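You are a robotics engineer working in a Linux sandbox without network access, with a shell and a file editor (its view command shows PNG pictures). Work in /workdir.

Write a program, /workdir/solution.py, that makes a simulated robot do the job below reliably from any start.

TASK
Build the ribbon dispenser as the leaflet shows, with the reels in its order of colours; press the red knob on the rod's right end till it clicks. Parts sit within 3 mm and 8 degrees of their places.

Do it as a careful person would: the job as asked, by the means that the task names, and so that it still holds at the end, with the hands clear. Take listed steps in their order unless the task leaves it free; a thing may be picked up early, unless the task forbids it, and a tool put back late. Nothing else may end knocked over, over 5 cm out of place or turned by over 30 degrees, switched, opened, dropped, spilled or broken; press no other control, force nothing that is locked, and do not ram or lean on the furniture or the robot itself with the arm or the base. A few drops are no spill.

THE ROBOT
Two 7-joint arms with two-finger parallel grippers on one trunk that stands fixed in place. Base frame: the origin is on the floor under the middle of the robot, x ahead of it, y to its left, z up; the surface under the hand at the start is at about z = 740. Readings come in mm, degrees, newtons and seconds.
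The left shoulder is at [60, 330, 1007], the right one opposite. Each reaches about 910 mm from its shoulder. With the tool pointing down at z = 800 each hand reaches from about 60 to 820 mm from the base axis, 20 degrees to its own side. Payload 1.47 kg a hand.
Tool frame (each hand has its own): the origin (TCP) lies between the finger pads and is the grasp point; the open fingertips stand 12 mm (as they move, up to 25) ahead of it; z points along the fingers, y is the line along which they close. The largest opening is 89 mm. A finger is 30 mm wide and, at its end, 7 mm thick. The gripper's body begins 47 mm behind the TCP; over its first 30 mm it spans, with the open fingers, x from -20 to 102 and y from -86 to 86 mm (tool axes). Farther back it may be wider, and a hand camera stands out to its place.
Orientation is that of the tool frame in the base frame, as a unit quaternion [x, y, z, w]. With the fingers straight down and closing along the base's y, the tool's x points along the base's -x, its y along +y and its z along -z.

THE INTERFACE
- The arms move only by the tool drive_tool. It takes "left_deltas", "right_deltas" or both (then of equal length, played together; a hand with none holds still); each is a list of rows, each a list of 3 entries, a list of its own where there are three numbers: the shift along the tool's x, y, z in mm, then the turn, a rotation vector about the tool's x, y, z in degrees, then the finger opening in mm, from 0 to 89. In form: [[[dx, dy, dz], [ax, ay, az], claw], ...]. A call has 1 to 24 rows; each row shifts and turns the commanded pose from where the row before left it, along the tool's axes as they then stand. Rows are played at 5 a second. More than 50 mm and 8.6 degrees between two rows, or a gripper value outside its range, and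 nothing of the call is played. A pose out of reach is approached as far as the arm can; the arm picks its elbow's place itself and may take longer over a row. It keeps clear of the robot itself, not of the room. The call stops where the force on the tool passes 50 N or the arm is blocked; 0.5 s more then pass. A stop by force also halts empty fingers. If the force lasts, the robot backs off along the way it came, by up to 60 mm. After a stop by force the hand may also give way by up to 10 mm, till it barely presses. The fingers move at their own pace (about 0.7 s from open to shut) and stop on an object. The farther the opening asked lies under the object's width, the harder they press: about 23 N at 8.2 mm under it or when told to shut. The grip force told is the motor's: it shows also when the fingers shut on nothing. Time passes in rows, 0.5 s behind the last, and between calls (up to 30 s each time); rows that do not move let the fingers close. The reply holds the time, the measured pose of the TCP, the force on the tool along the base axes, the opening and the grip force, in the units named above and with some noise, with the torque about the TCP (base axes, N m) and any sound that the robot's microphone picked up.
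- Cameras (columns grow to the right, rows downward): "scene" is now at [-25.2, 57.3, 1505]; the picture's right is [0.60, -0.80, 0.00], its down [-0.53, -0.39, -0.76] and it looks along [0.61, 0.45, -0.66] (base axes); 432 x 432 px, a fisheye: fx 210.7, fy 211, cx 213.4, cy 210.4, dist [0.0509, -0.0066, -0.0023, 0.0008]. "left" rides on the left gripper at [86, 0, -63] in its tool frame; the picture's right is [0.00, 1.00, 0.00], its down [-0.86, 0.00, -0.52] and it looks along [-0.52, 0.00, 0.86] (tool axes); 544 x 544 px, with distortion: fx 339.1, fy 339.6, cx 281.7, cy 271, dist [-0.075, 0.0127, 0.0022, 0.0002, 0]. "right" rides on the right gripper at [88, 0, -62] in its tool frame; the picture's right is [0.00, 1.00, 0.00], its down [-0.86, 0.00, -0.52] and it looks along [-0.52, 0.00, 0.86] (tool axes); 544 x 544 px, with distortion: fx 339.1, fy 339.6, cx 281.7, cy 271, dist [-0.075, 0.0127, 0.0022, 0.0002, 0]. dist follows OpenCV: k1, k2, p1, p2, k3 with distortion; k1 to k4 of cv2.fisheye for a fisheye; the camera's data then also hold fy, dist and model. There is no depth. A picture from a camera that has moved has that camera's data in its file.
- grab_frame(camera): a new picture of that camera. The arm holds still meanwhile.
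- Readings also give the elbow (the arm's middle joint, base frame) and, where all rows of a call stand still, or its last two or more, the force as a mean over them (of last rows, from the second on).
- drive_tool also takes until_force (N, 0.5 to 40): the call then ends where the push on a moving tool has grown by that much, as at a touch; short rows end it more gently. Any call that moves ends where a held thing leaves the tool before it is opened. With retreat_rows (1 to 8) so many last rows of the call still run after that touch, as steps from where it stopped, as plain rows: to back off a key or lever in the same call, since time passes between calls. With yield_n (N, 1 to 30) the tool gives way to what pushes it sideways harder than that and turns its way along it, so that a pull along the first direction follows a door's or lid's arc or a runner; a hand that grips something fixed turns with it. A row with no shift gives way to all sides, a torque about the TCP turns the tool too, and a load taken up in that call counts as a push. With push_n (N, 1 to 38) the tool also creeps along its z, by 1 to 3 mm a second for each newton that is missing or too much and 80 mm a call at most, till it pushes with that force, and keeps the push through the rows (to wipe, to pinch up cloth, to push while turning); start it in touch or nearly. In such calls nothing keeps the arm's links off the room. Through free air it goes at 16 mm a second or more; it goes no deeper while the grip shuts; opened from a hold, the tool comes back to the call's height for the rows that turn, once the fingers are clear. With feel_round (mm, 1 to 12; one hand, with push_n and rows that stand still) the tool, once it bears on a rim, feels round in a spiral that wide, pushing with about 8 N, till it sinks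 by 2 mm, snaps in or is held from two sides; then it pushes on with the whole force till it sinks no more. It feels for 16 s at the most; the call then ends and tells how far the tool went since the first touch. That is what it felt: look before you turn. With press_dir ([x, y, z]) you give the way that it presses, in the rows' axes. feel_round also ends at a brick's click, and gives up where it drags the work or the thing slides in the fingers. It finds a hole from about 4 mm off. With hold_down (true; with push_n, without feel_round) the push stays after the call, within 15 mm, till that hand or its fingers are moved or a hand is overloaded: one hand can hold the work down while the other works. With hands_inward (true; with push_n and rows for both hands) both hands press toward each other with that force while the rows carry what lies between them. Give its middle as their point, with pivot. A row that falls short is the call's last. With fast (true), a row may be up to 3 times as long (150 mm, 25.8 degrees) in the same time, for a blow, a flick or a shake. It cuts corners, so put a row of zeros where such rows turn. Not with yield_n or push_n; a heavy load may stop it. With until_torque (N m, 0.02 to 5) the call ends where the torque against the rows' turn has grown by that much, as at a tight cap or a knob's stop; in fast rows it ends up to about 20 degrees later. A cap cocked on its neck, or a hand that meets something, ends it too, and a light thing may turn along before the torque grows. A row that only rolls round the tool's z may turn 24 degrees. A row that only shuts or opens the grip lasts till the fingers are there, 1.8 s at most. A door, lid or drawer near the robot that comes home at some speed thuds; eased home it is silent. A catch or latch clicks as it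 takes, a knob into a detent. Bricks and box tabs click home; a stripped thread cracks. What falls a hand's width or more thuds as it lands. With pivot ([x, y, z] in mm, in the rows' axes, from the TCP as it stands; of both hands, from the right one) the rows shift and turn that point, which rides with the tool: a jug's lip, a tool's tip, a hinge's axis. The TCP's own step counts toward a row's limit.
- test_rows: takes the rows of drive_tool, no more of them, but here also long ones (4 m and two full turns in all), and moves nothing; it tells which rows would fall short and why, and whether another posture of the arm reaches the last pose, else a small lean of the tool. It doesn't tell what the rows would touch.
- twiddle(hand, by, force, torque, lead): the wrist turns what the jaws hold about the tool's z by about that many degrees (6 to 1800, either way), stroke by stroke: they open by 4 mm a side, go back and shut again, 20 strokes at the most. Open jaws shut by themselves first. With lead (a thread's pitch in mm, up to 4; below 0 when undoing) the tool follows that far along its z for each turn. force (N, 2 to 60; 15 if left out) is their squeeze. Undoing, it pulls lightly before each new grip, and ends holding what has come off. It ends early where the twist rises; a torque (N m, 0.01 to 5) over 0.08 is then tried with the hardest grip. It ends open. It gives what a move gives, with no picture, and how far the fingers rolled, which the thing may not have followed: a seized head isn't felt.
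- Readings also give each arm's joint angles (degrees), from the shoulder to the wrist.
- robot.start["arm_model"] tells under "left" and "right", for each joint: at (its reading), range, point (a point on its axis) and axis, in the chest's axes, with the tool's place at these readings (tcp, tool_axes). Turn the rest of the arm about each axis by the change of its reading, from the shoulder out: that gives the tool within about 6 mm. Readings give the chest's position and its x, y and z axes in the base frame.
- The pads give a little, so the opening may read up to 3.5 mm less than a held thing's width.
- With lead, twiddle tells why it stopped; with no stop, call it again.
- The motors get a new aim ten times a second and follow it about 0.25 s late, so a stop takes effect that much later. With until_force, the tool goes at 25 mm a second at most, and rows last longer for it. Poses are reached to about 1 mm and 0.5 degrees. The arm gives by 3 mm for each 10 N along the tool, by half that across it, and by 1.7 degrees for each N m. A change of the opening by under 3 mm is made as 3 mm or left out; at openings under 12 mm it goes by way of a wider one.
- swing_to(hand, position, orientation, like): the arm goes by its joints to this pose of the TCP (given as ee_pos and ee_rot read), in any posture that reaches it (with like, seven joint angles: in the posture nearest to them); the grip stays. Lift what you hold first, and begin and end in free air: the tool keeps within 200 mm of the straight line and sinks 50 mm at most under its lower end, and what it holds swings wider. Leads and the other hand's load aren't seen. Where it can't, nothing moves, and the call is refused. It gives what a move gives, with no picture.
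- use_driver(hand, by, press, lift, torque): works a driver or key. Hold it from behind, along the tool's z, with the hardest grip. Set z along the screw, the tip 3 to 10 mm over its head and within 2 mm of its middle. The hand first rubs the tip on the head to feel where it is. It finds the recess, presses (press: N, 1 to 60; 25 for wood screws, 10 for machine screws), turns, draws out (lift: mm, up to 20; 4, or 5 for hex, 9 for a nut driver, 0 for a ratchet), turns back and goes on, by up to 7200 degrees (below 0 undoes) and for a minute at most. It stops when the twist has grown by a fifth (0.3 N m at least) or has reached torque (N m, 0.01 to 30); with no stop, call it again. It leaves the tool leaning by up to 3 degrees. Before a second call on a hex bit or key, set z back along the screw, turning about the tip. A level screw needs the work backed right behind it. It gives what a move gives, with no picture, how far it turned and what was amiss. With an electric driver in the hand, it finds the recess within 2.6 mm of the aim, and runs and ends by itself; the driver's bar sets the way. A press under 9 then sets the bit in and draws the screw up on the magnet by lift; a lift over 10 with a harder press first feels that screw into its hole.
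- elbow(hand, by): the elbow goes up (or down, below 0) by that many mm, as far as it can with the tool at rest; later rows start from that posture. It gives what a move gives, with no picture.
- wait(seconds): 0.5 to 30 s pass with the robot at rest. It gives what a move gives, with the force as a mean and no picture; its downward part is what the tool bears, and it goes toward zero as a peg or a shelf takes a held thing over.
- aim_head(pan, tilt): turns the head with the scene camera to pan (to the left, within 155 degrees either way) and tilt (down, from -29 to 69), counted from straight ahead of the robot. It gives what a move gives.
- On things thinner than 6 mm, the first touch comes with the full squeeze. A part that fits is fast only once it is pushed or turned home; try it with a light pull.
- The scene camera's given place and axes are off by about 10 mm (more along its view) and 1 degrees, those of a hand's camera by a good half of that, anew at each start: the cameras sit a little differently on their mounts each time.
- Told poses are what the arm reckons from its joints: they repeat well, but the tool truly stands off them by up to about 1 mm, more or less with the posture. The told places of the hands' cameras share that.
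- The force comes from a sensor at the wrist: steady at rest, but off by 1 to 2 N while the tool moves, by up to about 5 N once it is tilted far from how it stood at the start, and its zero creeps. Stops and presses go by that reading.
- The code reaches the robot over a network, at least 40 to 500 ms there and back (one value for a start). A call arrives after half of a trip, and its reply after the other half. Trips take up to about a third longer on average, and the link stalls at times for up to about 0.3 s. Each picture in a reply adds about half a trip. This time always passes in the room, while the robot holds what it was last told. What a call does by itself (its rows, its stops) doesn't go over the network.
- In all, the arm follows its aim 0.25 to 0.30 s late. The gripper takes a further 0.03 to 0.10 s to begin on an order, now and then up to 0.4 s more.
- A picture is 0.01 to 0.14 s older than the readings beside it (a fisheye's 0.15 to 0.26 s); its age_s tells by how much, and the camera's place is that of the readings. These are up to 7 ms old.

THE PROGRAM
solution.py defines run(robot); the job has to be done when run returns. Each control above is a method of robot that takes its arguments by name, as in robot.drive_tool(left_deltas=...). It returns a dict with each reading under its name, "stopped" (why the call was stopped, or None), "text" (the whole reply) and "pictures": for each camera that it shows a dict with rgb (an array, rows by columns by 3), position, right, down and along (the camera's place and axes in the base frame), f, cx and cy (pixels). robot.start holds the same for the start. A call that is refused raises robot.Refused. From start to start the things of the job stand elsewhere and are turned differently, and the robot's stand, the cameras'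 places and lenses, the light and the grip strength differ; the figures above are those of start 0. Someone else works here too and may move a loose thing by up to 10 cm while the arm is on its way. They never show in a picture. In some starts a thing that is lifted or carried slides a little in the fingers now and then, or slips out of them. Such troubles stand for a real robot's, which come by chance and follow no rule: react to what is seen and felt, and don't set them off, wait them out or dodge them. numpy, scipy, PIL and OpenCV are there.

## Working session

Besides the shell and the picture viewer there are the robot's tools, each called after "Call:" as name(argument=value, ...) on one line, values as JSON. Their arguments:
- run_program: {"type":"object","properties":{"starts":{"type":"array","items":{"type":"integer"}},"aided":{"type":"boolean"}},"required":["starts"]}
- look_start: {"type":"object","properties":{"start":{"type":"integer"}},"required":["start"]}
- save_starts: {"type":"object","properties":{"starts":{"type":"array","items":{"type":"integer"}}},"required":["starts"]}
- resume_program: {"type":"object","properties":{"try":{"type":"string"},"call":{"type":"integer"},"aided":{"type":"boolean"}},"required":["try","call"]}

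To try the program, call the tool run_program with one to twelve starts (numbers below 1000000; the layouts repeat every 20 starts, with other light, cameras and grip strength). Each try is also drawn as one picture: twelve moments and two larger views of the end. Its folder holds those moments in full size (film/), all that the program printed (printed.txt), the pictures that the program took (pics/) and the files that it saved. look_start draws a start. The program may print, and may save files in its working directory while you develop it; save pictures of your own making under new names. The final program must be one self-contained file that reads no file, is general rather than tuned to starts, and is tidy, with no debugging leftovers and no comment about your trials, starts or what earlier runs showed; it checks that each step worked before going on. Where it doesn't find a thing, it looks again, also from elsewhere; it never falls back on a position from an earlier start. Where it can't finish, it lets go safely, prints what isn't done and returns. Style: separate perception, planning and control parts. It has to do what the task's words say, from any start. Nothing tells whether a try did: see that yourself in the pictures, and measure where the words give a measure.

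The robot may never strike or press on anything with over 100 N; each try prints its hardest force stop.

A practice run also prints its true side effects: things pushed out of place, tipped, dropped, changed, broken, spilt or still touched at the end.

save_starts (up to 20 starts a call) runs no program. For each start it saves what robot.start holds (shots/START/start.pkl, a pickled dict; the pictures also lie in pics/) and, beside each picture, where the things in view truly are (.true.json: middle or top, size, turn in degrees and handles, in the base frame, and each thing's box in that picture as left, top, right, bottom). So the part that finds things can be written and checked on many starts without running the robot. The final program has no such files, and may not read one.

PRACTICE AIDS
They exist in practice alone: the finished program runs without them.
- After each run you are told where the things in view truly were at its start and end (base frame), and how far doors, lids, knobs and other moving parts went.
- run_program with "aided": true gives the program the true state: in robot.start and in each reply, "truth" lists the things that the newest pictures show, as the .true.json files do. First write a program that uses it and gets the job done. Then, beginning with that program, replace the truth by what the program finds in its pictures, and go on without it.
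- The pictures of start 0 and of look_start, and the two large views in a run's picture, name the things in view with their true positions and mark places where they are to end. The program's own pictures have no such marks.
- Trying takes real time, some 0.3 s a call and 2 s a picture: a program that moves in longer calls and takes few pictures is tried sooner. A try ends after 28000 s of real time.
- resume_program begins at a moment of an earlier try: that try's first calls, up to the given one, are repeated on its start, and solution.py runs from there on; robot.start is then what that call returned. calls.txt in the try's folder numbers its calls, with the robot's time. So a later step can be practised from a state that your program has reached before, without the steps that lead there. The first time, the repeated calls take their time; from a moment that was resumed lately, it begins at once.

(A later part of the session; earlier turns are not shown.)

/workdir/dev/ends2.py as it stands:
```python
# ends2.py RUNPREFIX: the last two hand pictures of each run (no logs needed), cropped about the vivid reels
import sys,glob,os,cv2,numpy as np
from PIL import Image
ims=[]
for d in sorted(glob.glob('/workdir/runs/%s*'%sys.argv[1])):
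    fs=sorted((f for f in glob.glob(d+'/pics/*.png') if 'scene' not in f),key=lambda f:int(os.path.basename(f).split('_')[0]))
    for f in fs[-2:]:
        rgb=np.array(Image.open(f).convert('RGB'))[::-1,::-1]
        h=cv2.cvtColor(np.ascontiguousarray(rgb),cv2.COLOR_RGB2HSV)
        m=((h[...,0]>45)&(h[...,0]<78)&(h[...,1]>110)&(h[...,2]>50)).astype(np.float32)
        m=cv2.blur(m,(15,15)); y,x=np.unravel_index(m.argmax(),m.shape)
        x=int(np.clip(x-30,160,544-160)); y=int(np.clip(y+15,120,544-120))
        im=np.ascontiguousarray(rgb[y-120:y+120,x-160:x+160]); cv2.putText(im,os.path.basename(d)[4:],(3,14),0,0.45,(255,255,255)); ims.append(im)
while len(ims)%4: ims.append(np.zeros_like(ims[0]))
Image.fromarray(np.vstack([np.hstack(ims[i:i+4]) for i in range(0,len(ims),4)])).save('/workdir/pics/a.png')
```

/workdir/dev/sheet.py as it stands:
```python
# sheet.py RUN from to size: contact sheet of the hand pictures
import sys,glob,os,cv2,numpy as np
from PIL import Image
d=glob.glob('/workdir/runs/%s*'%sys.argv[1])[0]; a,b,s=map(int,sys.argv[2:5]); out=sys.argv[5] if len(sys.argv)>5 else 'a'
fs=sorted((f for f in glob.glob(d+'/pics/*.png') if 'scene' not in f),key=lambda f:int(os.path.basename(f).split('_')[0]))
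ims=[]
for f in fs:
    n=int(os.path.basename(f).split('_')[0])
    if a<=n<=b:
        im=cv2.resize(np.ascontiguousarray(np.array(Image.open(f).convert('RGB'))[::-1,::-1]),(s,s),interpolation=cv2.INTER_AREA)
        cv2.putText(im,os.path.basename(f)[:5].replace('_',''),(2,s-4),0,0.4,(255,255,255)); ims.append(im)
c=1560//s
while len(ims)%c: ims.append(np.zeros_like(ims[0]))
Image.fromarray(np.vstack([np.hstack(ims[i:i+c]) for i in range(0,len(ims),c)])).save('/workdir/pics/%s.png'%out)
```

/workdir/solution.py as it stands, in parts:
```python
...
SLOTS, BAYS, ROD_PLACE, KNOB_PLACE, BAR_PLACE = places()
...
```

Call:
run_program(starts=[180,181,182,183,184,185,186,187,188,189])

```text
start 180: the program ran to its end; ended at 836 s after 484 calls; force stops 0; side effects: none; picture: runs/037_start180/film.png
truly, at the start (base frame, mm): dispenser board middle [458.0, 187.0, 750.0], turned 71.0 degrees; end cheek middle [352.0, -89.0, 771.0], turned -5.0 degrees; reel divider middle [316.0, -70.0, 771.0], turned -5.0 degrees; reel divider middle [392.0, -77.0, 771.0], turned -5.0 degrees; reel divider middle [429.0, -80.0, 771.0], turned -5.0 degrees; reel divider middle [505.0, -87.0, 771.0], turned -5.0 degrees; end cheek middle [466.0, -98.0, 771.0], turned -5.0 degrees; ribbon reel middle [527.0, 353.0, 778.0], turned -3.0 degrees; ribbon reel middle [365.0, 363.0, 778.0], turned 177.0 degrees; ribbon reel middle [581.0, 350.0, 778.0], turned 176.0 degrees; ribbon reel middle [473.0, 357.0, 778.0], turned 176.0 degrees; ribbon reel middle [419.0, 360.0, 778.0], turned 176.0 degrees; reel rod middle [309.0, 136.0, 764.0], turned -177.0 degrees; guide bar middle [245.0, 130.0, 764.0], turned -177.0 degrees; upright holder middle [411.0,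 -79.0, 747.0], turned -5.0 degrees; dispenser leaflet middle [686.0, 71.0, 873.0], turned -95.0 degrees
truly, at the end (base frame, mm): dispenser board middle [458.0, 167.0, 750.0], turned -83.0 degrees; end cheek middle [463.0, 90.0, 771.0], turned -82.0 degrees; reel divider middle [463.0, 214.0, 771.0], turned 97.0 degrees; reel divider middle [467.0, 183.0, 771.0], turned -83.0 degrees; reel divider middle [471.0, 153.0, 771.0], turned -83.0 degrees; reel divider middle [475.0, 122.0, 771.0], turned -83.0 degrees; end cheek middle [443.0, 243.0, 771.0], turned -82.0 degrees; ribbon reel middle [461.0, 228.0, 784.0], turned -173.0 degrees; ribbon reel middle [465.0, 198.0, 784.0], turned 11.0 degrees; ribbon reel middle [469.0, 167.0, 784.0], turned -173.0 degrees; ribbon reel middle [473.0, 138.0, 784.0], turned 7.0 degrees; ribbon reel middle [477.0, 108.0, 784.0], turned -173.0 degrees; reel rod middle [468.0, 171.0, 784.0], turned -173.0 degrees; guide bar middle [426.0, 163.0, 767.0], turned 7.0 degrees; rod knob middle [480.0, 78.0, 784.0], turned -173.0 degrees; teal mailer right wall top middle [347.0, 518.0, 741.0], turned to -0.0 degrees (shut 90.0, open 0.0)
truly, parts that move: teal mailer right lid wing turns from 90 (shut) to 0 (open) degrees: 0 at the start, 0 to 0 on the way, 0 at the end; teal mailer right inner wall turns from 90 (shut) to 0 (open) degrees: -0 at the start, -0 to -0 on the way, -0 at the end; teal mailer right wall top turns from 90 (shut) to 0 (open) degrees: -0 at the start, -0 to -0 on the way, -0 at the end

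start 181: the program ran to its end; ended at 819 s after 465 calls; force stops 0; side effects: none; picture: runs/037_start181/film.png
truly, at the start (base frame, mm): dispenser board middle [543.0, 64.0, 750.0], turned -71.0 degrees; end cheek middle [414.0, -155.0, 771.0], turned 6.0 degrees; reel divider middle [375.0, -144.0, 771.0], turned 6.0 degrees; reel divider middle [450.0, -136.0, 771.0], turned 6.0 degrees; reel divider middle [488.0, -131.0, 771.0], turned 6.0 degrees; reel divider middle [563.0, -123.0, 771.0], turned 6.0 degrees; end cheek middle [527.0, -142.0, 771.0], turned 6.0 degrees; ribbon reel middle [571.0, 263.0, 778.0], turned -10.0 degrees; ribbon reel middle [412.0, 292.0, 778.0], turned 170.0 degrees; ribbon reel middle [625.0, 254.0, 778.0], turned 170.0 degrees; ribbon reel middle [518.0, 273.0, 778.0], turned 170.0 degrees; ribbon reel middle [465.0, 282.0, 778.0], turned 170.0 degrees; reel rod middle [417.0, 101.0, 764.0], turned -166.0 degrees; guide bar middle [356.0, 83.0, 764.0], turned -166.0 degrees; rod knob middle [387.0, 90.0, 759.0], turned -166.0 degrees; rod holder middle [386.0, 90.0, 752.0], turned -76.0 degrees
truly, at the end (base frame, mm): dispenser board middle [545.0, 65.0, 750.0], turned -71.0 degrees; end cheek middle [566.0, -10.0, 771.0], turned -71.0 degrees; reel divider middle [540.0, 112.0, 771.0], turned -71.0 degrees; reel divider middle [550.0, 83.0, 771.0], turned -71.0 degrees; reel divider middle [560.0, 53.0, 771.0], turned -71.0 degrees; reel divider middle [570.0, 24.0, 771.0], turned -71.0 degrees; end cheek middle [516.0, 137.0, 771.0], turned -71.0 degrees; ribbon reel middle [535.0, 125.0, 784.0], turned -161.0 degrees; ribbon reel middle [545.0, 96.0, 784.0], turned -161.0 degrees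; ribbon reel middle [556.0, 67.0, 784.0], turned 22.0 degrees; ribbon reel middle [565.0, 39.0, 784.0], turned 20.0 degrees; ribbon reel middle [575.0, 9.0, 784.0], turned -161.0 degrees; reel rod middle [554.0, 71.0, 784.0], turned -161.0 degrees; guide bar middle [515.0, 54.0, 767.0], turned 19.0 degrees; rod knob middle [584.0, -18.0, 784.0], turned -161.0 degrees; bobbin middle [352.0, -370.0, 759.0], turned 90.0 degrees

start 182: the program ran to its end; ended at 1108 s after 514 calls; force stops 0; side effects: none; picture: runs/037_start182/film.png
truly, at the start (base frame, mm): dispenser board middle [480.0, -6.0, 750.0], turned 52.0 degrees; end cheek middle [293.0, -220.0, 771.0], turned -9.0 degrees; reel divider middle [257.0, -199.0, 771.0], turned -9.0 degrees; reel divider middle [333.0, -211.0, 771.0], turned -9.0 degrees; reel divider middle [370.0, -217.0, 771.0], turned -9.0 degrees; reel divider middle [445.0, -228.0, 771.0], turned -9.0 degrees; end cheek middle [405.0, -237.0, 771.0], turned -9.0 degrees; ribbon reel middle [520.0, 202.0, 778.0], turned -10.0 degrees; ribbon reel middle [360.0, 229.0, 778.0], turned 170.0 degrees; ribbon reel middle [573.0, 193.0, 778.0], turned 170.0 degrees; ribbon reel middle [467.0, 211.0, 778.0], turned 170.0 degrees; ribbon reel middle [414.0, 220.0, 778.0], turned 170.0 degrees; reel rod middle [320.0, 5.0, 764.0], turned -170.0 degrees; guide bar middle [257.0, -9.0, 764.0], turned -170.0 degrees; rod knob middle [289.0, -3.0, 759.0], turned -170.0 degrees; upright holder middle [351.0, -214.0, 747.0], turned -9.0 degrees
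truly, at the end (base frame, mm): dispenser board middle [481.0, -7.0, 750.0], turned -90.0 degrees; end cheek middle [477.0, -84.0, 771.0], turned -90.0 degrees; reel divider middle [492.0, 40.0, 771.0], turned -90.0 degrees; reel divider middle [492.0, 9.0, 771.0], turned -90.0 degrees; reel divider middle [492.0, -22.0, 771.0], turned -90.0 degrees; reel divider middle [492.0, -53.0, 771.0], turned -90.0 degrees; end cheek middle [477.0, 71.0, 771.0], turned -90.0 degrees; ribbon reel middle [492.0, 54.0, 784.0], turned -180.0 degrees; ribbon reel middle [492.0, 24.0, 784.0], turned -180.0 degrees; ribbon reel middle [492.0, -6.0, 784.0], turned 0.0 degrees; ribbon reel middle [492.0, -38.0, 784.0], turned 0.0 degrees; ribbon reel middle [492.0, -70.0, 784.0], turned -180.0 degrees; reel rod middle [492.0, -4.0, 783.0], turned -180.0 degrees; guide bar middle [450.0, -7.0, 767.0], turned 0.0 degrees; rod knob middle [492.0, -98.0, 783.0], turned 1.0 degrees; bobbin middle [302.0, -470.0, 759.0], turned 90.0 degrees
truly, parts that move: teal mailer lid turns from 90 (shut) to 0 (open) degrees: -0 at the start, -0 to -0 on the way, -0 at the end; teal mailer right inner wall turns from 90 (shut) to 0 (open) degrees: -0 at the start, -0 to -0 on the way, -0 at the end; teal mailer right lid wing turns from 90 (shut) to 0 (open) degrees: 0 at the start, 0 to 0 on the way, 0 at the end

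start 183: the program ran to its end; ended at 953 s after 479 calls; force stops 0; side effects: none; picture: runs/037_start183/film.png
truly, at the start (base frame, mm): dispenser board middle [534.0, 140.0, 750.0], turned -179.0 degrees; end cheek middle [406.0, -115.0, 771.0], turned -19.0 degrees; reel divider middle [375.0, -88.0, 771.0], turned -19.0 degrees; reel divider middle [447.0, -113.0, 771.0], turned -19.0 degrees; reel divider middle [483.0, -125.0, 771.0], turned -19.0 degrees; reel divider middle [555.0, -149.0, 771.0], turned -19.0 degrees; end cheek middle [514.0, -151.0, 771.0], turned -19.0 degrees; ribbon reel middle [541.0, 306.0, 778.0], turned 17.0 degrees; ribbon reel middle [386.0, 258.0, 778.0], turned -163.0 degrees; ribbon reel middle [593.0, 322.0, 778.0], turned -163.0 degrees; ribbon reel middle [490.0, 290.0, 778.0], turned -163.0 degrees; ribbon reel middle [438.0, 274.0, 778.0], turned -163.0 degrees; reel rod middle [388.0, 86.0, 764.0], turned 168.0 degrees; guide bar middle [325.0, 97.0, 764.0], turned 168.0 degrees; rod knob middle [356.0, 90.0, 759.0], turned 168.0 degrees; reel holder middle [490.0, 290.0, 747.0], turned 17.0 degrees
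truly, at the end (base frame, mm): dispenser board middle [505.0, 120.0, 750.0], turned -90.0 degrees; end cheek middle [501.0, 43.0, 771.0], turned -90.0 degrees; reel divider middle [516.0, 167.0, 771.0], turned 90.0 degrees; reel divider middle [516.0, 136.0, 771.0], turned -90.0 degrees; reel divider middle [516.0, 105.0, 771.0], turned -90.0 degrees; reel divider middle [516.0, 74.0, 771.0], turned -90.0 degrees; end cheek middle [501.0, 198.0, 771.0], turned -90.0 degrees; ribbon reel middle [516.0, 183.0, 784.0], turned 180.0 degrees; ribbon reel middle [516.0, 151.0, 784.0], turned 180.0 degrees; ribbon reel middle [516.0, 120.0, 784.0], turned -100.0 degrees; ribbon reel middle [516.0, 89.0, 784.0], turned 180.0 degrees; ribbon reel middle [516.0, 57.0, 784.0], turned 180.0 degrees; reel rod middle [516.0, 122.0, 784.0], turned 180.0 degrees; guide bar middle [474.0, 121.0, 767.0], turned 0.0 degrees; rod knob middle [515.0, 29.0, 784.0], turned 179.0 degrees; bobbin middle [352.0, -370.0, 759.0], turned 90.0 degrees
truly, parts that move: teal mailer right inner wall turns from 90 (shut) to 0 (open) degrees: -0 at the start, -0 to -0 on the way, -0 at the end; teal mailer right back ear turns from 90 (shut) to 0 (open) degrees: 0 at the start, 0 to 0 on the way, 0 at the end; teal mailer right lid wing turns from 90 (shut) to 0 (open) degrees: 0 at the start, 0 to 0 on the way, 0 at the end

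start 184: the program ran to its end; ended at 866 s after 496 calls; force stops 0; side effects: none; picture: runs/037_start184/film.png
truly, at the start (base frame, mm): dispenser board middle [490.0, 156.0, 750.0], turned -28.0 degrees; end cheek middle [316.0, -102.0, 771.0], turned 3.0 degrees; reel divider middle [277.0, -90.0, 771.0], turned 3.0 degrees; reel divider middle [353.0, -85.0, 771.0], turned 3.0 degrees; reel divider middle [391.0, -83.0, 771.0], turned 3.0 degrees; reel divider middle [466.0, -79.0, 771.0], turned 3.0 degrees; end cheek middle [429.0, -96.0, 771.0], turned 3.0 degrees; ribbon reel middle [479.0, 335.0, 778.0], turned -17.0 degrees; ribbon reel middle [325.0, 384.0, 778.0], turned 163.0 degrees; ribbon reel middle [531.0, 319.0, 778.0], turned 162.0 degrees; ribbon reel middle [428.0, 351.0, 778.0], turned 163.0 degrees; ribbon reel middle [376.0, 368.0, 778.0], turned 163.0 degrees; reel rod middle [311.0, 121.0, 764.0], turned -170.0 degrees; guide bar middle [248.0, 107.0, 764.0], turned -170.0 degrees; upright holder middle [372.0, -84.0, 747.0], turned 3.0 degrees; reel holder middle [428.0, 351.0, 747.0], turned -17.0 degrees
truly, at the end (base frame, mm): dispenser board middle [476.0, 139.0, 750.0], turned -90.0 degrees; end cheek middle [472.0, 61.0, 771.0], turned -90.0 degrees; reel divider middle [487.0, 185.0, 771.0], turned 90.0 degrees; reel divider middle [487.0, 154.0, 771.0], turned -90.0 degrees; reel divider middle [487.0, 123.0, 771.0], turned -90.0 degrees; reel divider middle [487.0, 92.0, 771.0], turned -90.0 degrees; end cheek middle [472.0, 216.0, 771.0], turned -90.0 degrees; ribbon reel middle [487.0, 201.0, 784.0], turned -180.0 degrees; ribbon reel middle [487.0, 170.0, 784.0], turned -180.0 degrees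; ribbon reel middle [487.0, 138.0, 784.0], turned 158.0 degrees; ribbon reel middle [487.0, 108.0, 784.0], turned -180.0 degrees; ribbon reel middle [487.0, 77.0, 784.0], turned -180.0 degrees; reel rod middle [486.0, 141.0, 784.0], turned 180.0 degrees; guide bar middle [444.0, 139.0, 767.0], turned 0.0 degrees; rod knob middle [486.0, 47.0, 784.0], turned 178.0 degrees; teal mailer right wall top middle [347.0, 518.0, 741.0], turned to -0.0 degrees (shut 90.0, open 0.0)
truly, parts that move: teal mailer right inner wall turns from 90 (shut) to 0 (open) degrees: -0 at the start, -0 to -0 on the way, -0 at the end; teal mailer right lid wing turns from 90 (shut) to 0 (open) degrees: 0 at the start, 0 to 0 on the way, 0 at the end; teal mailer right wall top turns from 90 (shut) to 0 (open) degrees: -0 at the start, -0 to -0 on the way, -0 at the end

start 185: the program ran to its end; ended at 1019 s after 483 calls; force stops 0; side effects: none; picture: runs/037_start185/film.png
truly, at the start (base frame, mm): dispenser board middle [496.0, 69.0, 750.0], turned 84.0 degrees; end cheek middle [400.0, -172.0, 771.0], turned -6.0 degrees; reel divider middle [364.0, -153.0, 771.0], turned -6.0 degrees; reel divider middle [440.0, -161.0, 771.0], turned -6.0 degrees; reel divider middle [478.0, -166.0, 771.0], turned -6.0 degrees; reel divider middle [553.0, -174.0, 771.0], turned -6.0 degrees; end cheek middle [514.0, -185.0, 771.0], turned -6.0 degrees; ribbon reel middle [508.0, 214.0, 778.0], turned -4.0 degrees; ribbon reel middle [347.0, 226.0, 778.0], turned 176.0 degrees; ribbon reel middle [562.0, 210.0, 778.0], turned 176.0 degrees; ribbon reel middle [455.0, 218.0, 778.0], turned 176.0 degrees; ribbon reel middle [401.0, 222.0, 778.0], turned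 176.0 degrees; reel rod middle [381.0, 17.0, 764.0], turned -170.0 degrees; guide bar middle [319.0, 2.0, 764.0], turned -170.0 degrees; rod knob middle [350.0, 8.0, 759.0], turned -169.0 degrees; upright holder middle [459.0, -164.0, 747.0], turned -6.0 degrees
truly, at the end (base frame, mm): dispenser board middle [495.0, 68.0, 750.0], turned -90.0 degrees; end cheek middle [491.0, -10.0, 771.0], turned -90.0 degrees; reel divider middle [506.0, 114.0, 771.0], turned -90.0 degrees; reel divider middle [506.0, 83.0, 771.0], turned 90.0 degrees; reel divider middle [506.0, 52.0, 771.0], turned -90.0 degrees; reel divider middle [506.0, 21.0, 771.0], turned -90.0 degrees; end cheek middle [491.0, 145.0, 771.0], turned -90.0 degrees; ribbon reel middle [506.0, 130.0, 784.0], turned 180.0 degrees; ribbon reel middle [506.0, 99.0, 784.0], turned 180.0 degrees; ribbon reel middle [506.0, 67.0, 784.0], turned 179.0 degrees; ribbon reel middle [506.0, 37.0, 784.0], turned 180.0 degrees; ribbon reel middle [506.0, 5.0, 784.0], turned 180.0 degrees; reel rod middle [506.0, 70.0, 783.0], turned 180.0 degrees; guide bar middle [463.0, 68.0, 767.0], turned 0.0 degrees; rod knob middle [506.0, -24.0, 783.0], turned 180.0 degrees; bobbin middle [352.0, -420.0, 759.0], turned 90.0 degrees
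truly, parts that move: teal mailer right inner wall turns from 90 (shut) to 0 (open) degrees: -0 at the start, -0 to -0 on the way, -0 at the end; teal mailer right back ear turns from 90 (shut) to 0 (open) degrees: 0 at the start, 0 to 0 on the way, 0 at the end

start 186: the program ran to its end; ended at 972 s after 482 calls; force stops 0; side effects: none; picture: runs/037_start186/film.png
truly, at the start (base frame, mm): dispenser board middle [645.0, 24.0, 750.0], turned -74.0 degrees; end cheek middle [475.0, -171.0, 771.0], turned -15.0 degrees; reel divider middle [442.0, -147.0, 771.0], turned -15.0 degrees; reel divider middle [515.0, -166.0, 771.0], turned -15.0 degrees; reel divider middle [552.0, -176.0, 771.0], turned -15.0 degrees; reel divider middle [625.0, -196.0, 771.0], turned -15.0 degrees; end cheek middle [585.0, -201.0, 771.0], turned -15.0 degrees; ribbon reel middle [616.0, 226.0, 778.0], turned 0.0 degrees; ribbon reel middle [454.0, 227.0, 778.0], turned 180.0 degrees; ribbon reel middle [670.0, 226.0, 778.0], turned 180.0 degrees; ribbon reel middle [562.0, 226.0, 778.0], turned 180.0 degrees; ribbon reel middle [508.0, 227.0, 778.0], turned 180.0 degrees; reel rod middle [526.0, 56.0, 764.0], turned -172.0 degrees; guide bar middle [463.0, 44.0, 764.0], turned -172.0 degrees; rod knob middle [495.0, 48.0, 759.0], turned -172.0 degrees; rod holder middle [494.0, 48.0, 752.0], turned -82.0 degrees
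truly, at the end (base frame, mm): dispenser board middle [616.0, 22.0, 750.0], turned -82.0 degrees; end cheek middle [623.0, -55.0, 771.0], turned -82.0 degrees; reel divider middle [622.0, 69.0, 771.0], turned 98.0 degrees; reel divider middle [626.0, 39.0, 771.0], turned -82.0 degrees; reel divider middle [630.0, 8.0, 771.0], turned -82.0 degrees; reel divider middle [634.0, -23.0, 771.0], turned -83.0 degrees; end cheek middle [603.0, 98.0, 771.0], turned -82.0 degrees; ribbon reel middle [619.0, 83.0, 784.0], turned -172.0 degrees; ribbon reel middle [623.0, 53.0, 784.0], turned -172.0 degrees; ribbon reel middle [627.0, 23.0, 784.0], turned -173.0 degrees; ribbon reel middle [631.0, -7.0, 784.0], turned 8.0 degrees; ribbon reel middle [636.0, -38.0, 784.0], turned -172.0 degrees; reel rod middle [627.0, 27.0, 783.0], turned -172.0 degrees; guide bar middle [586.0, 17.0, 767.0], turned 8.0 degrees; rod knob middle [639.0, -66.0, 783.0], turned 164.0 degrees; bobbin middle [452.0, -420.0, 759.0], turned 90.0 degrees

start 187: the program ran to its end; ended at 898 s after 492 calls; force stops 0; side effects: none; picture: runs/037_start187/film.png
truly, at the start (base frame, mm): dispenser board middle [470.0, -11.0, 750.0], turned 60.0 degrees; end cheek middle [320.0, -192.0, 771.0], turned -6.0 degrees; reel divider middle [284.0, -173.0, 771.0], turned -6.0 degrees; reel divider middle [360.0, -181.0, 771.0], turned -6.0 degrees; reel divider middle [398.0, -185.0, 771.0], turned -6.0 degrees; reel divider middle [473.0, -192.0, 771.0], turned -6.0 degrees; end cheek middle [434.0, -203.0, 771.0], turned -6.0 degrees; ribbon reel middle [431.0, 149.0, 778.0], turned -4.0 degrees; ribbon reel middle [269.0, 161.0, 778.0], turned 176.0 degrees; ribbon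 reel middle [485.0, 144.0, 778.0], turned 176.0 degrees; ribbon reel middle [377.0, 153.0, 778.0], turned 176.0 degrees; ribbon reel middle [323.0, 157.0, 778.0], turned 176.0 degrees; reel rod middle [332.0, -1.0, 764.0], turned -178.0 degrees; guide bar middle [268.0, -5.0, 764.0], turned -178.0 degrees; reel holder middle [377.0, 153.0, 747.0], turned -4.0 degrees; sewing tray middle [432.0, -360.0, 754.0], turned 0.0 degrees
truly, at the end (base frame, mm): dispenser board middle [470.0, -13.0, 750.0], turned -90.0 degrees; end cheek middle [466.0, -90.0, 771.0], turned -89.0 degrees; reel divider middle [481.0, 33.0, 771.0], turned -90.0 degrees; reel divider middle [481.0, 3.0, 771.0], turned -90.0 degrees; reel divider middle [481.0, -28.0, 771.0], turned -90.0 degrees; reel divider middle [481.0, -59.0, 771.0], turned -90.0 degrees; end cheek middle [466.0, 65.0, 771.0], turned -89.0 degrees; ribbon reel middle [481.0, 48.0, 784.0], turned -180.0 degrees; ribbon reel middle [481.0, 17.0, 784.0], turned -180.0 degrees; ribbon reel middle [481.0, -12.0, 784.0], turned -20.0 degrees; ribbon reel middle [481.0, -44.0, 784.0], turned -180.0 degrees; ribbon reel middle [481.0, -74.0, 784.0], turned -180.0 degrees; reel rod middle [480.0, -10.0, 784.0], turned -180.0 degrees; guide bar middle [439.0, -12.0, 767.0], turned 0.0 degrees; rod knob middle [480.0, -104.0, 784.0], turned 180.0 degrees; bobbin middle [302.0, -470.0, 759.0], turned 90.0 degrees
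truly, parts that move: teal mailer lid turns from 90 (shut) to 0 (open) degrees: -0 at the start, -0 to -0 on the way, -0 at the end; teal mailer right inner wall turns from 90 (shut) to 0 (open) degrees: -0 at the start, -0 to -0 on the way, -0 at the end; teal mailer right back ear turns from 90 (shut) to 0 (open) degrees: 0 at the start, 0 to 0 on the way, 0 at the end; teal mailer right lid wing turns from 90 (shut) to 0 (open) degrees: 0 at the start, 0 to 0 on the way, 0 at the end

start 188: the program ran to its end; ended at 810 s after 475 calls; force stops 0; side effects: none; picture: runs/037_start188/film.png
truly, at the start (base frame, mm): dispenser board middle [539.0, -49.0, 750.0], turned -99.0 degrees; end cheek middle [440.0, -252.0, 771.0], turned -11.0 degrees; reel divider middle [406.0, -230.0, 771.0], turned -11.0 degrees; reel divider middle [480.0, -245.0, 771.0], turned -11.0 degrees; reel divider middle [518.0, -252.0, 771.0], turned -11.0 degrees; reel divider middle [592.0, -267.0, 771.0], turned -11.0 degrees; end cheek middle [552.0, -275.0, 771.0], turned -11.0 degrees; ribbon reel middle [529.0, 128.0, 778.0], turned -10.0 degrees; ribbon reel middle [369.0, 156.0, 778.0], turned 170.0 degrees; ribbon reel middle [582.0, 119.0, 778.0], turned 170.0 degrees; ribbon reel middle [476.0, 137.0, 778.0], turned 170.0 degrees; ribbon reel middle [423.0, 146.0, 778.0], turned 170.0 degrees; reel rod middle [372.0, -47.0, 764.0], turned 178.0 degrees; guide bar middle [308.0, -48.0, 764.0], turned 178.0 degrees; rod knob middle [340.0, -49.0, 759.0], turned 178.0 degrees; reel holder middle [476.0, 137.0, 747.0], turned -10.0 degrees
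truly, at the end (base frame, mm): dispenser board middle [541.0, -49.0, 750.0], turned -100.0 degrees; end cheek middle [524.0, -125.0, 771.0], turned -100.0 degrees; reel divider middle [560.0, -5.0, 771.0], turned -100.0 degrees; reel divider middle [555.0, -36.0, 771.0], turned -100.0 degrees; reel divider middle [549.0, -66.0, 771.0], turned -100.0 degrees; reel divider middle [544.0, -97.0, 771.0], turned -100.0 degrees; end cheek middle [550.0, 28.0, 771.0], turned -100.0 degrees; ribbon reel middle [562.0, 9.0, 784.0], turned 170.0 degrees; ribbon reel middle [557.0, -22.0, 784.0], turned 169.0 degrees; ribbon reel middle [552.0, -52.0, 784.0], turned -10.0 degrees; ribbon reel middle [546.0, -83.0, 784.0], turned -9.0 degrees; ribbon reel middle [541.0, -112.0, 784.0], turned -10.0 degrees; reel rod middle [552.0, -49.0, 784.0], turned 170.0 degrees; guide bar middle [510.0, -43.0, 767.0], turned -10.0 degrees; rod knob middle [536.0, -141.0, 784.0], turned 170.0 degrees; bobbin middle [352.0, -520.0, 759.0], turned 90.0 degrees
truly, parts that move: teal mailer back wall turns from 90 (shut) to 0 (open) degrees: -0 at the start, -0 to -0 on the way, -0 at the end; teal mailer right wall top turns from 90 (shut) to 0 (open) degrees: -0 at the start, -0 to -0 on the way, -0 at the end; teal mailer right inner wall turns from 90 (shut) to 0 (open) degrees: -0 at the start, -0 to -0 on the way, -0 at the end; teal mailer right lid wing turns from 90 (shut) to 0 (open) degrees: 0 at the start, 0 to 0 on the way, 0 at the end

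start 189: the program ran to its end; ended at 849 s after 486 calls; force stops 0; side effects: none; picture: runs/037_start189/film.png
truly, at the start (base frame, mm): dispenser board middle [479.0, 35.0, 750.0], turned 161.0 degrees; end cheek middle [414.0, -195.0, 771.0], turned -5.0 degrees; reel divider middle [377.0, -177.0, 771.0], turned -5.0 degrees; reel divider middle [453.0, -184.0, 771.0], turned -5.0 degrees; reel divider middle [491.0, -187.0, 771.0], turned -5.0 degrees; reel divider middle [567.0, -194.0, 771.0], turned -5.0 degrees; end cheek middle [527.0, -205.0, 771.0], turned -5.0 degrees; ribbon reel middle [455.0, 178.0, 778.0], turned -14.0 degrees; ribbon reel middle [297.0, 217.0, 778.0], turned 166.0 degrees; ribbon reel middle [507.0, 164.0, 778.0], turned 166.0 degrees; ribbon reel middle [402.0, 191.0, 778.0], turned 166.0 degrees; ribbon reel middle [350.0, 204.0, 778.0], turned 166.0 degrees; reel rod middle [328.0, -25.0, 764.0], turned -168.0 degrees; guide bar middle [266.0, -41.0, 764.0], turned -168.0 degrees; rod knob middle [297.0, -34.0, 759.0], turned -168.0 degrees; upright holder middle [472.0, -185.0, 747.0], turned -5.0 degrees
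truly, at the end (base frame, mm): dispenser board middle [477.0, 14.0, 750.0], turned -90.0 degrees; end cheek middle [473.0, -64.0, 771.0], turned -91.0 degrees; reel divider middle [489.0, 60.0, 771.0], turned -90.0 degrees; reel divider middle [489.0, 29.0, 771.0], turned -90.0 degrees; reel divider middle [489.0, -2.0, 771.0], turned -90.0 degrees; reel divider middle [488.0, -33.0, 771.0], turned -90.0 degrees; end cheek middle [474.0, 91.0, 771.0], turned -90.0 degrees; ribbon reel middle [489.0, 76.0, 784.0], turned 180.0 degrees; ribbon reel middle [488.0, 45.0, 784.0], turned 180.0 degrees; ribbon reel middle [488.0, 14.0, 784.0], turned -164.0 degrees; ribbon reel middle [488.0, -18.0, 784.0], turned 180.0 degrees; ribbon reel middle [488.0, -49.0, 784.0], turned 180.0 degrees; reel rod middle [488.0, 16.0, 783.0], turned 0.0 degrees; guide bar middle [446.0, 15.0, 767.0], turned 0.0 degrees; rod knob middle [488.0, -78.0, 783.0], turned 180.0 degrees; bobbin middle [302.0, -470.0, 759.0], turned 90.0 degrees
truly, parts that move: teal mailer right inner wall turns from 90 (shut) to 0 (open) degrees: -0 at the start, -0 to -0 on the way, -0 at the end; teal mailer right back ear turns from 90 (shut) to 0 (open) degrees: 0 at the start, 0 to 0 on the way, 0 at the end; teal mailer right lid wing turns from 90 (shut) to 0 (open) degrees: 0 at the start, 0 to 0 on the way, 0 at the end
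```

```bash
cd /workdir && wc -c runs/037_start*/printed.txt; python3 dev/ends2.py 037; for d in runs/037_start*; do echo $d $(ls $d/pics/*.png | wc -l) pics; done
python3 - <<'E'
import numpy as np
# end positions (rounded truth) in the board's frame
R={180:((458,167),[(463,90),(443,243)],[(463,214),(467,183),(471,153),(475,122)],[(461,228),(465,198),(469,167),(473,138),(477,108)],(468,171),(426,163),(480,78)),
181:((545,65),[(566,-10),(516,137)],[(540,112),(550,83),(560,53),(570,24)],[(535,125),(545,96),(556,67),(565,39),(575,9)],(554,71),(515,54),(584,-18)),
182:((481,-7),[(477,-84),(477,71)],[(492,40),(492,9),(492,-22),(492,-53)],[(492,54),(492,24),(492,-6),(492,-38),(492,-70)],(492,-4),(450,-7),(492,-98)),
183:((505,120),[(501,43),(501,198)],[(516,167),(516,136),(516,105),(516,74)],[(516,183),(516,151),(516,120),(516,89),(516,57)],(516,122),(474,121),(515,29)),
184:((476,139),[(472,61),(472,216)],[(487,185),(487,154),(487,123),(487,92)],[(487,201),(487,170),(487,138),(487,108),(487,77)],(486,141),(444,139),(486,47)),
185:((495,68),[(491,-10),(491,145)],[(506,114),(506,83),(506,52),(506,21)],[(506,130),(506,99),(506,67),(506,37),(506,5)],(506,70),(463,68),(506,-24)),
186:((616,22),[(623,-55),(603,98)],[(622,69),(626,39),(630,8),(634,-23)],[(619,83),(623,53),(627,23),(631,-7),(636,-38)],(627,27),(586,17),(639,-66)),
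187:((470,-13),[(466,-90),(466,65)],[(481,33),(481,3),(481,-28),(481,-59)],[(481,48),(481,17),(481,-12),(481,-44),(481,-74)],(480,-10),(439,-12),(480,-104)),
188:((541,-49),[(524,-125),(550,28)],[(560,-5),(555,-36),(549,-66),(544,-97)],[(562,9),(557,-22),(552,-52),(546,-83),(541,-112)],(552,-49),(510,-43),(536,-141)),
189:((477,14),[(473,-64),(474,91)],[(489,60),(489,29),(489,-2),(488,-33)],[(489,76),(488,45),(488,14),(488,-18),(488,-49)],(488,16),(446,15),(488,-78))}
for s,(b,c,d,r,rod,bar,k) in R.items():
    c=np.array(c,float); ax=c[0]-c[1]; ax/=np.linalg.norm(ax)
    o=np.mean([np.array(p)@ax for p in [b,*c,*d]])
    f=lambda p:np.array(p)@ax-o
    print(s,'reels',(f(r)-31*np.arange(-2,3)).round(1),'div',(f(d)-31*(np.arange(4)-1.5)).round(1),'rod %.1f bar %.1f knob %.1f'%(f(rod),f(bar),f(k)))
E
```

```text
0 runs/037_start180/printed.txt
0 runs/037_start181/printed.txt
0 runs/037_start182/printed.txt
0 runs/037_start183/printed.txt
0 runs/037_start184/printed.txt
0 runs/037_start185/printed.txt
0 runs/037_start186/printed.txt
0 runs/037_start187/printed.txt
0 runs/037_start188/printed.txt
0 runs/037_start189/printed.txt
0 total
runs/037_start180 129 pics
runs/037_start181 122 pics
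runs/037_start182 136 pics
runs/037_start183 126 pics
runs/037_start184 128 pics
runs/037_start185 126 pics
runs/037_start186 126 pics
runs/037_start187 126 pics
runs/037_start188 125 pics
runs/037_start189 126 pics
180 reels [ 1.7  1.   1.2 -0.5 -1.2] div [ 0.3  0.6 -0.1  0.1] rod -2.9 bar -0.4 knob 90.9
181 reels [ 1.7  1.4  1.4 -0.2  0.4] div [ 0.1 -0.2  0.4  0.1] rod -3.0 bar 0.5 knob 90.9
182 reels [ 1.4  0.4 -0.6  0.4  1.4] div [-0.1 -0.1 -0.1 -0.1] rod -2.6 bar 0.4 knob 91.4
183 reels [-0.6  0.4  0.4  0.4  1.4] div [-0.1 -0.1 -0.1 -0.1] rod -1.6 bar -0.6 knob 91.4
184 reels [-0.4 -0.4  0.6 -0.4 -0.4] div [0.1 0.1 0.1 0.1] rod -2.4 bar -0.4 knob 91.6
185 reels [-0.4 -0.4  0.6 -0.4  0.6] div [0.1 0.1 0.1 0.1] rod -2.4 bar -0.4 knob 91.6
186 reels [ 1.7  1.   0.2 -0.5 -0.1] div [ 0.5 -0.3 -0.   0.2] rod -3.7 bar 0.9 knob 90.0
187 reels [ 1.3  1.3 -0.7  0.3 -0.7] div [ 0.8 -0.2 -0.2 -0.2] rod -2.7 bar -0.7 knob 91.3
188 reels [ 1.2  1.6  1.   1.6 -0. ] div [-0.2  0.2 -0.2  0.2] rod -2.0 bar -0.8 knob 91.4
189 reels [-0.5 -0.5 -0.5  0.5  0.5] div [0. 0. 0. 0.] rod -2.5 bar -1.2 knob 91.5
```

View /workdir/pics/a.png

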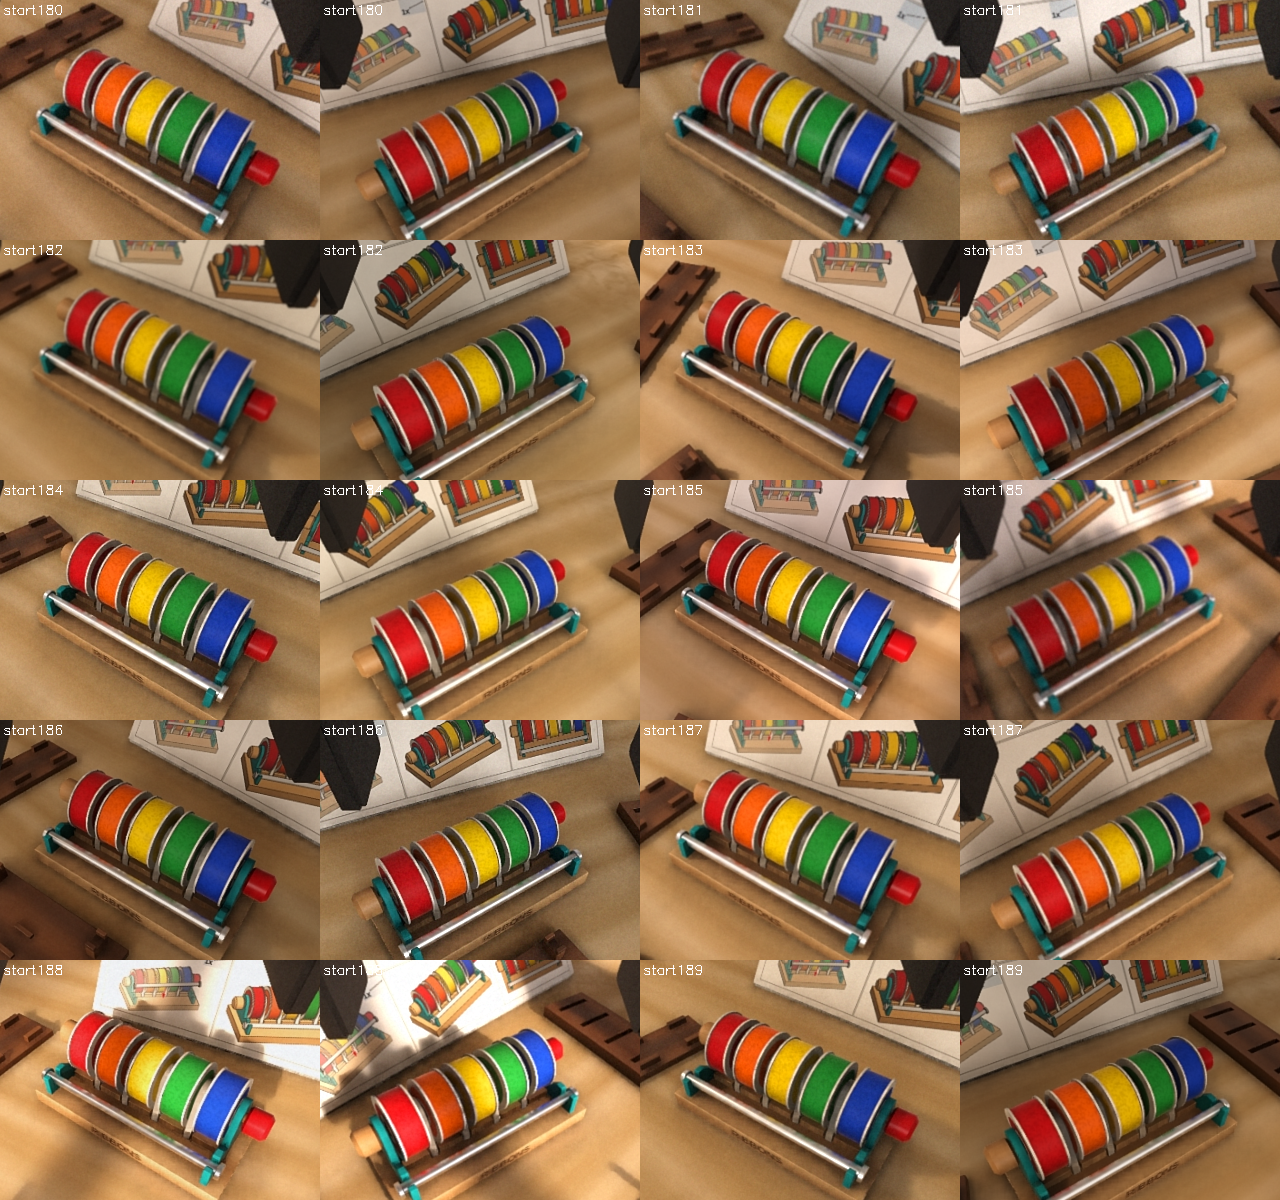

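```bash
cd /workdir && python3 dev/sheet.py 037_start182 40 999 104 b; python3 dev/sheet.py 037_start180 40 999 104 c;  python3 dev/sheet.py 037_start184 40 999 104 d; python3 - <<'E'
import glob,os
for d in sorted(glob.glob('/workdir/runs/037_start*')):
    fs=sorted((f for f in glob.glob(d+'/pics/*.png') if 'scene' not in f),key=lambda f:int(os.path.basename(f).split('_')[0]))
    print(d[-3:],''.join(os.path.basename(f).split('_')[1][0] for f in fs))
import importlib.util
s=importlib.util.spec_from_file_location('s','/workdir/solution.py'); m=importlib.util.module_from_spec(s); s.loader.exec_module(m)
print(m.ROD_PLACE[0,3],m.KNOB_PLACE[0,3])
E
rm -rf __pycache__; cmp solution.py final_v11.py && echo same
```

```text
180 lrlrlrlrlrrlllllrrrlrllrrrlrllrrrlrllrrrlrllrrrlrllrrrlrlllllrlrrlllrlrrlllrlrrlllrlrrlllrlrrlrlllrlrrrrrrrrrrrrlrrrrrrrrrlrlllr
181 lrlrlrlrlrrlrrrlrllrrrlrllrrrlrllrrrlrllrrrlrllrrrlrlllllrlrrlllrlrrlllrlrrlllrlrrlllrlrrlrlllrlrrrrrrrrrrrrlrrrlllrlrrlr
182 lrlrlrlrlrrlllllrrrlrllrrrlrllrrrlrllrrrlrllrrrlrllrrrlrlllllrlrrlllrlrrlllrlrrlllrlrrlllrlrrlrlllrlrrrrrrrrrlrrrrrrrrrrrrlrrrlllrlrrlr
183 lrlrlrlrlrrlllllrrrlrllrrrlrllrrrlrllrrrlrllrrrlrllrrrlrlllllrlrrlllrlrrlllrlrrlllrlrrlllrlrrlrlllrlrrrrrrrrrrrrlrrrrrrlrlllr
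184 lrlrlrlrlrrlllllrrrlrllrrrlrllrrrlrlrllrrrlrllrrrlrllrrrlrlllllrlrrlllrlrrlllrlrrlllrlrrlllrlrrlrlllrlrrrrrrrrrrrrlrrrrrrlrlllr
185 lrlrlrlrlrrlllllrrrlrllrrrlrllrrrlrllrrrlrllrrrlrllrrrlrlllllrlrrlllrlrrlllrlrrlllrlrrlllrlrrlrlllrlrrrrrrrrrrrrlrrrrrrlrlllr
186 lrlrlrlrlrrlllllrrrlrllrrrlrllrrrlrllrrrlrllrrrlrllrrrlrlllllrlrrlllrlrrlllrlrrlllrlrrlllrlrrlrlllrlrrrrrrrrrrrrlrrrlllrlrrlr
187 lrlrlrlrlrrlllllrrrlrllrrrlrllrrrlrllrrrlrllrrrlrllrrrlrlllllrlrrlllrlrrlllrlrrlllrlrrlllrlrrlrlllrlrrrrrrrrrrrrlrrrlllrlrrlr
188 lrlrlrlrlrrlrrrrrrlrllrrrlrllrrrlrllrrrlrllrrrlrllrrrlrlllllrlrrlllrlrrlllrlrrlllrlrrlllrlrrlrlllrlrrrrrrrrrrrrlrrrrrrlrlllr
189 lrlrlrlrlrrlllllrrrlrllrrrlrllrrrlrllrrrlrllrrrlrllrrrlrlllllrlrrlllrlrrlllrlrrlllrlrrlllrlrrlrlllrlrrrrrrrrrrrrlrrrrrrlrlllr
-2.0 91.0
same
```

View /workdir/pics/b.png

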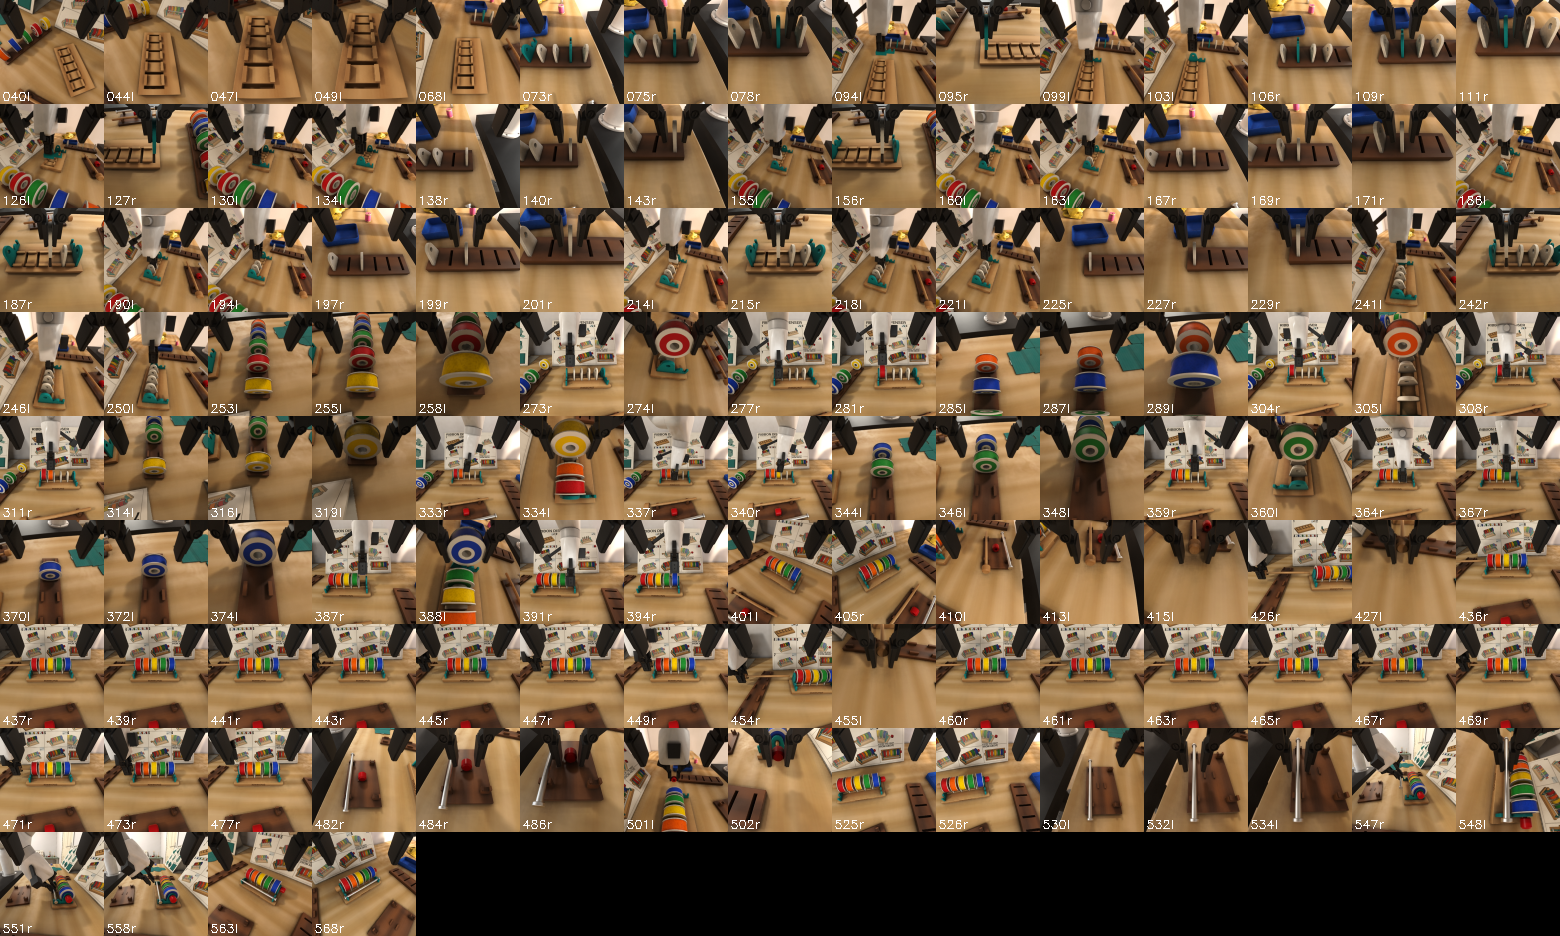

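```bash
cd /workdir && python3 dev/sheet.py 037_start180 455 999 130 b; python3 dev/sheet.py 037_start184 130 215 130 c; python3 dev/sheet.py 037_start188 38 100 130 d; python3 -c "
from PIL import Image; import numpy as np
Image.fromarray(np.vstack([np.array(Image.open('pics/%s.png'%n)) for n in 'bcd'])).save('pics/a.png')"; ls /workdir/solution.py
```

```text
/workdir/solution.py
```

View /workdir/pics/a.png

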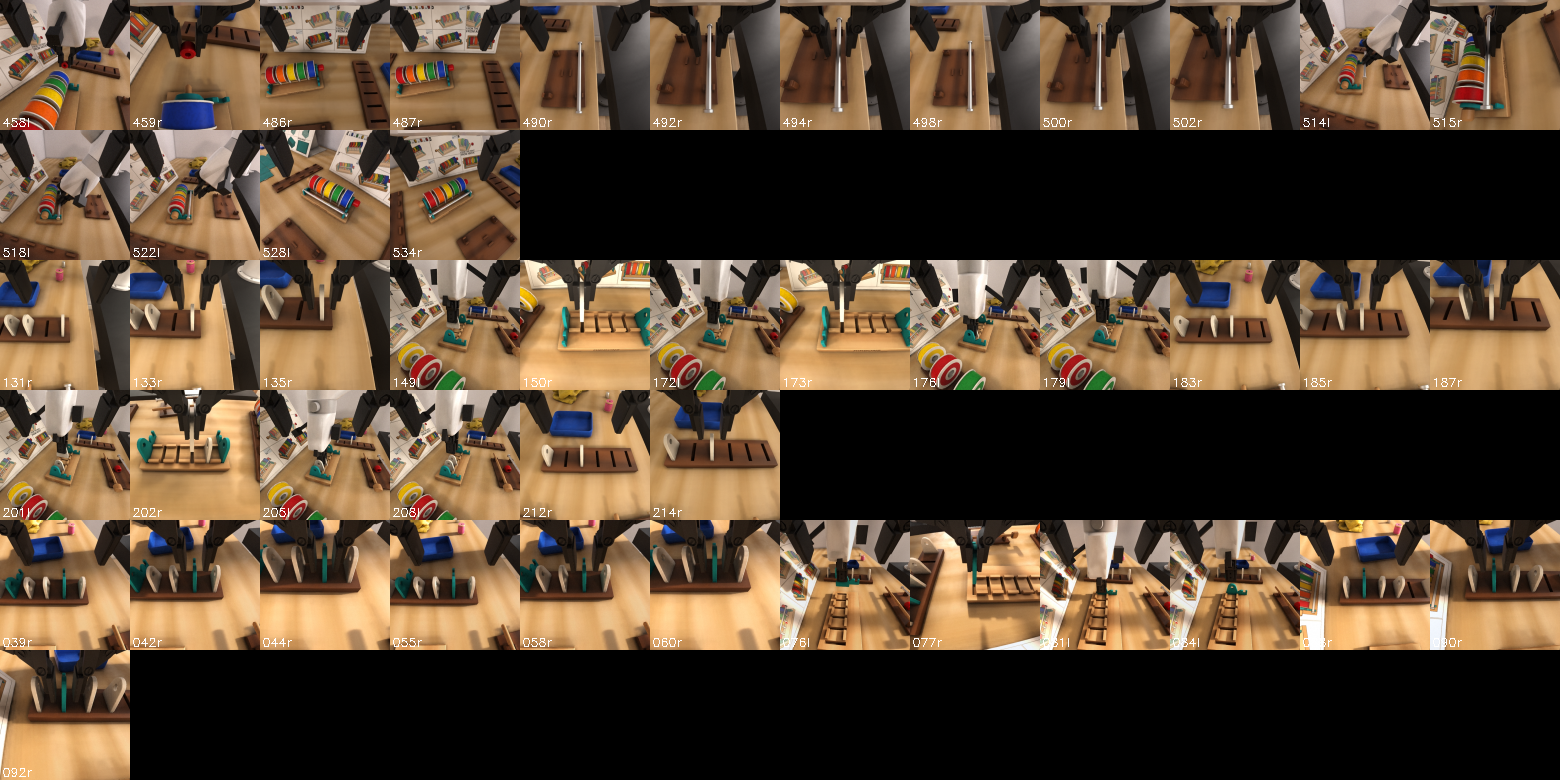

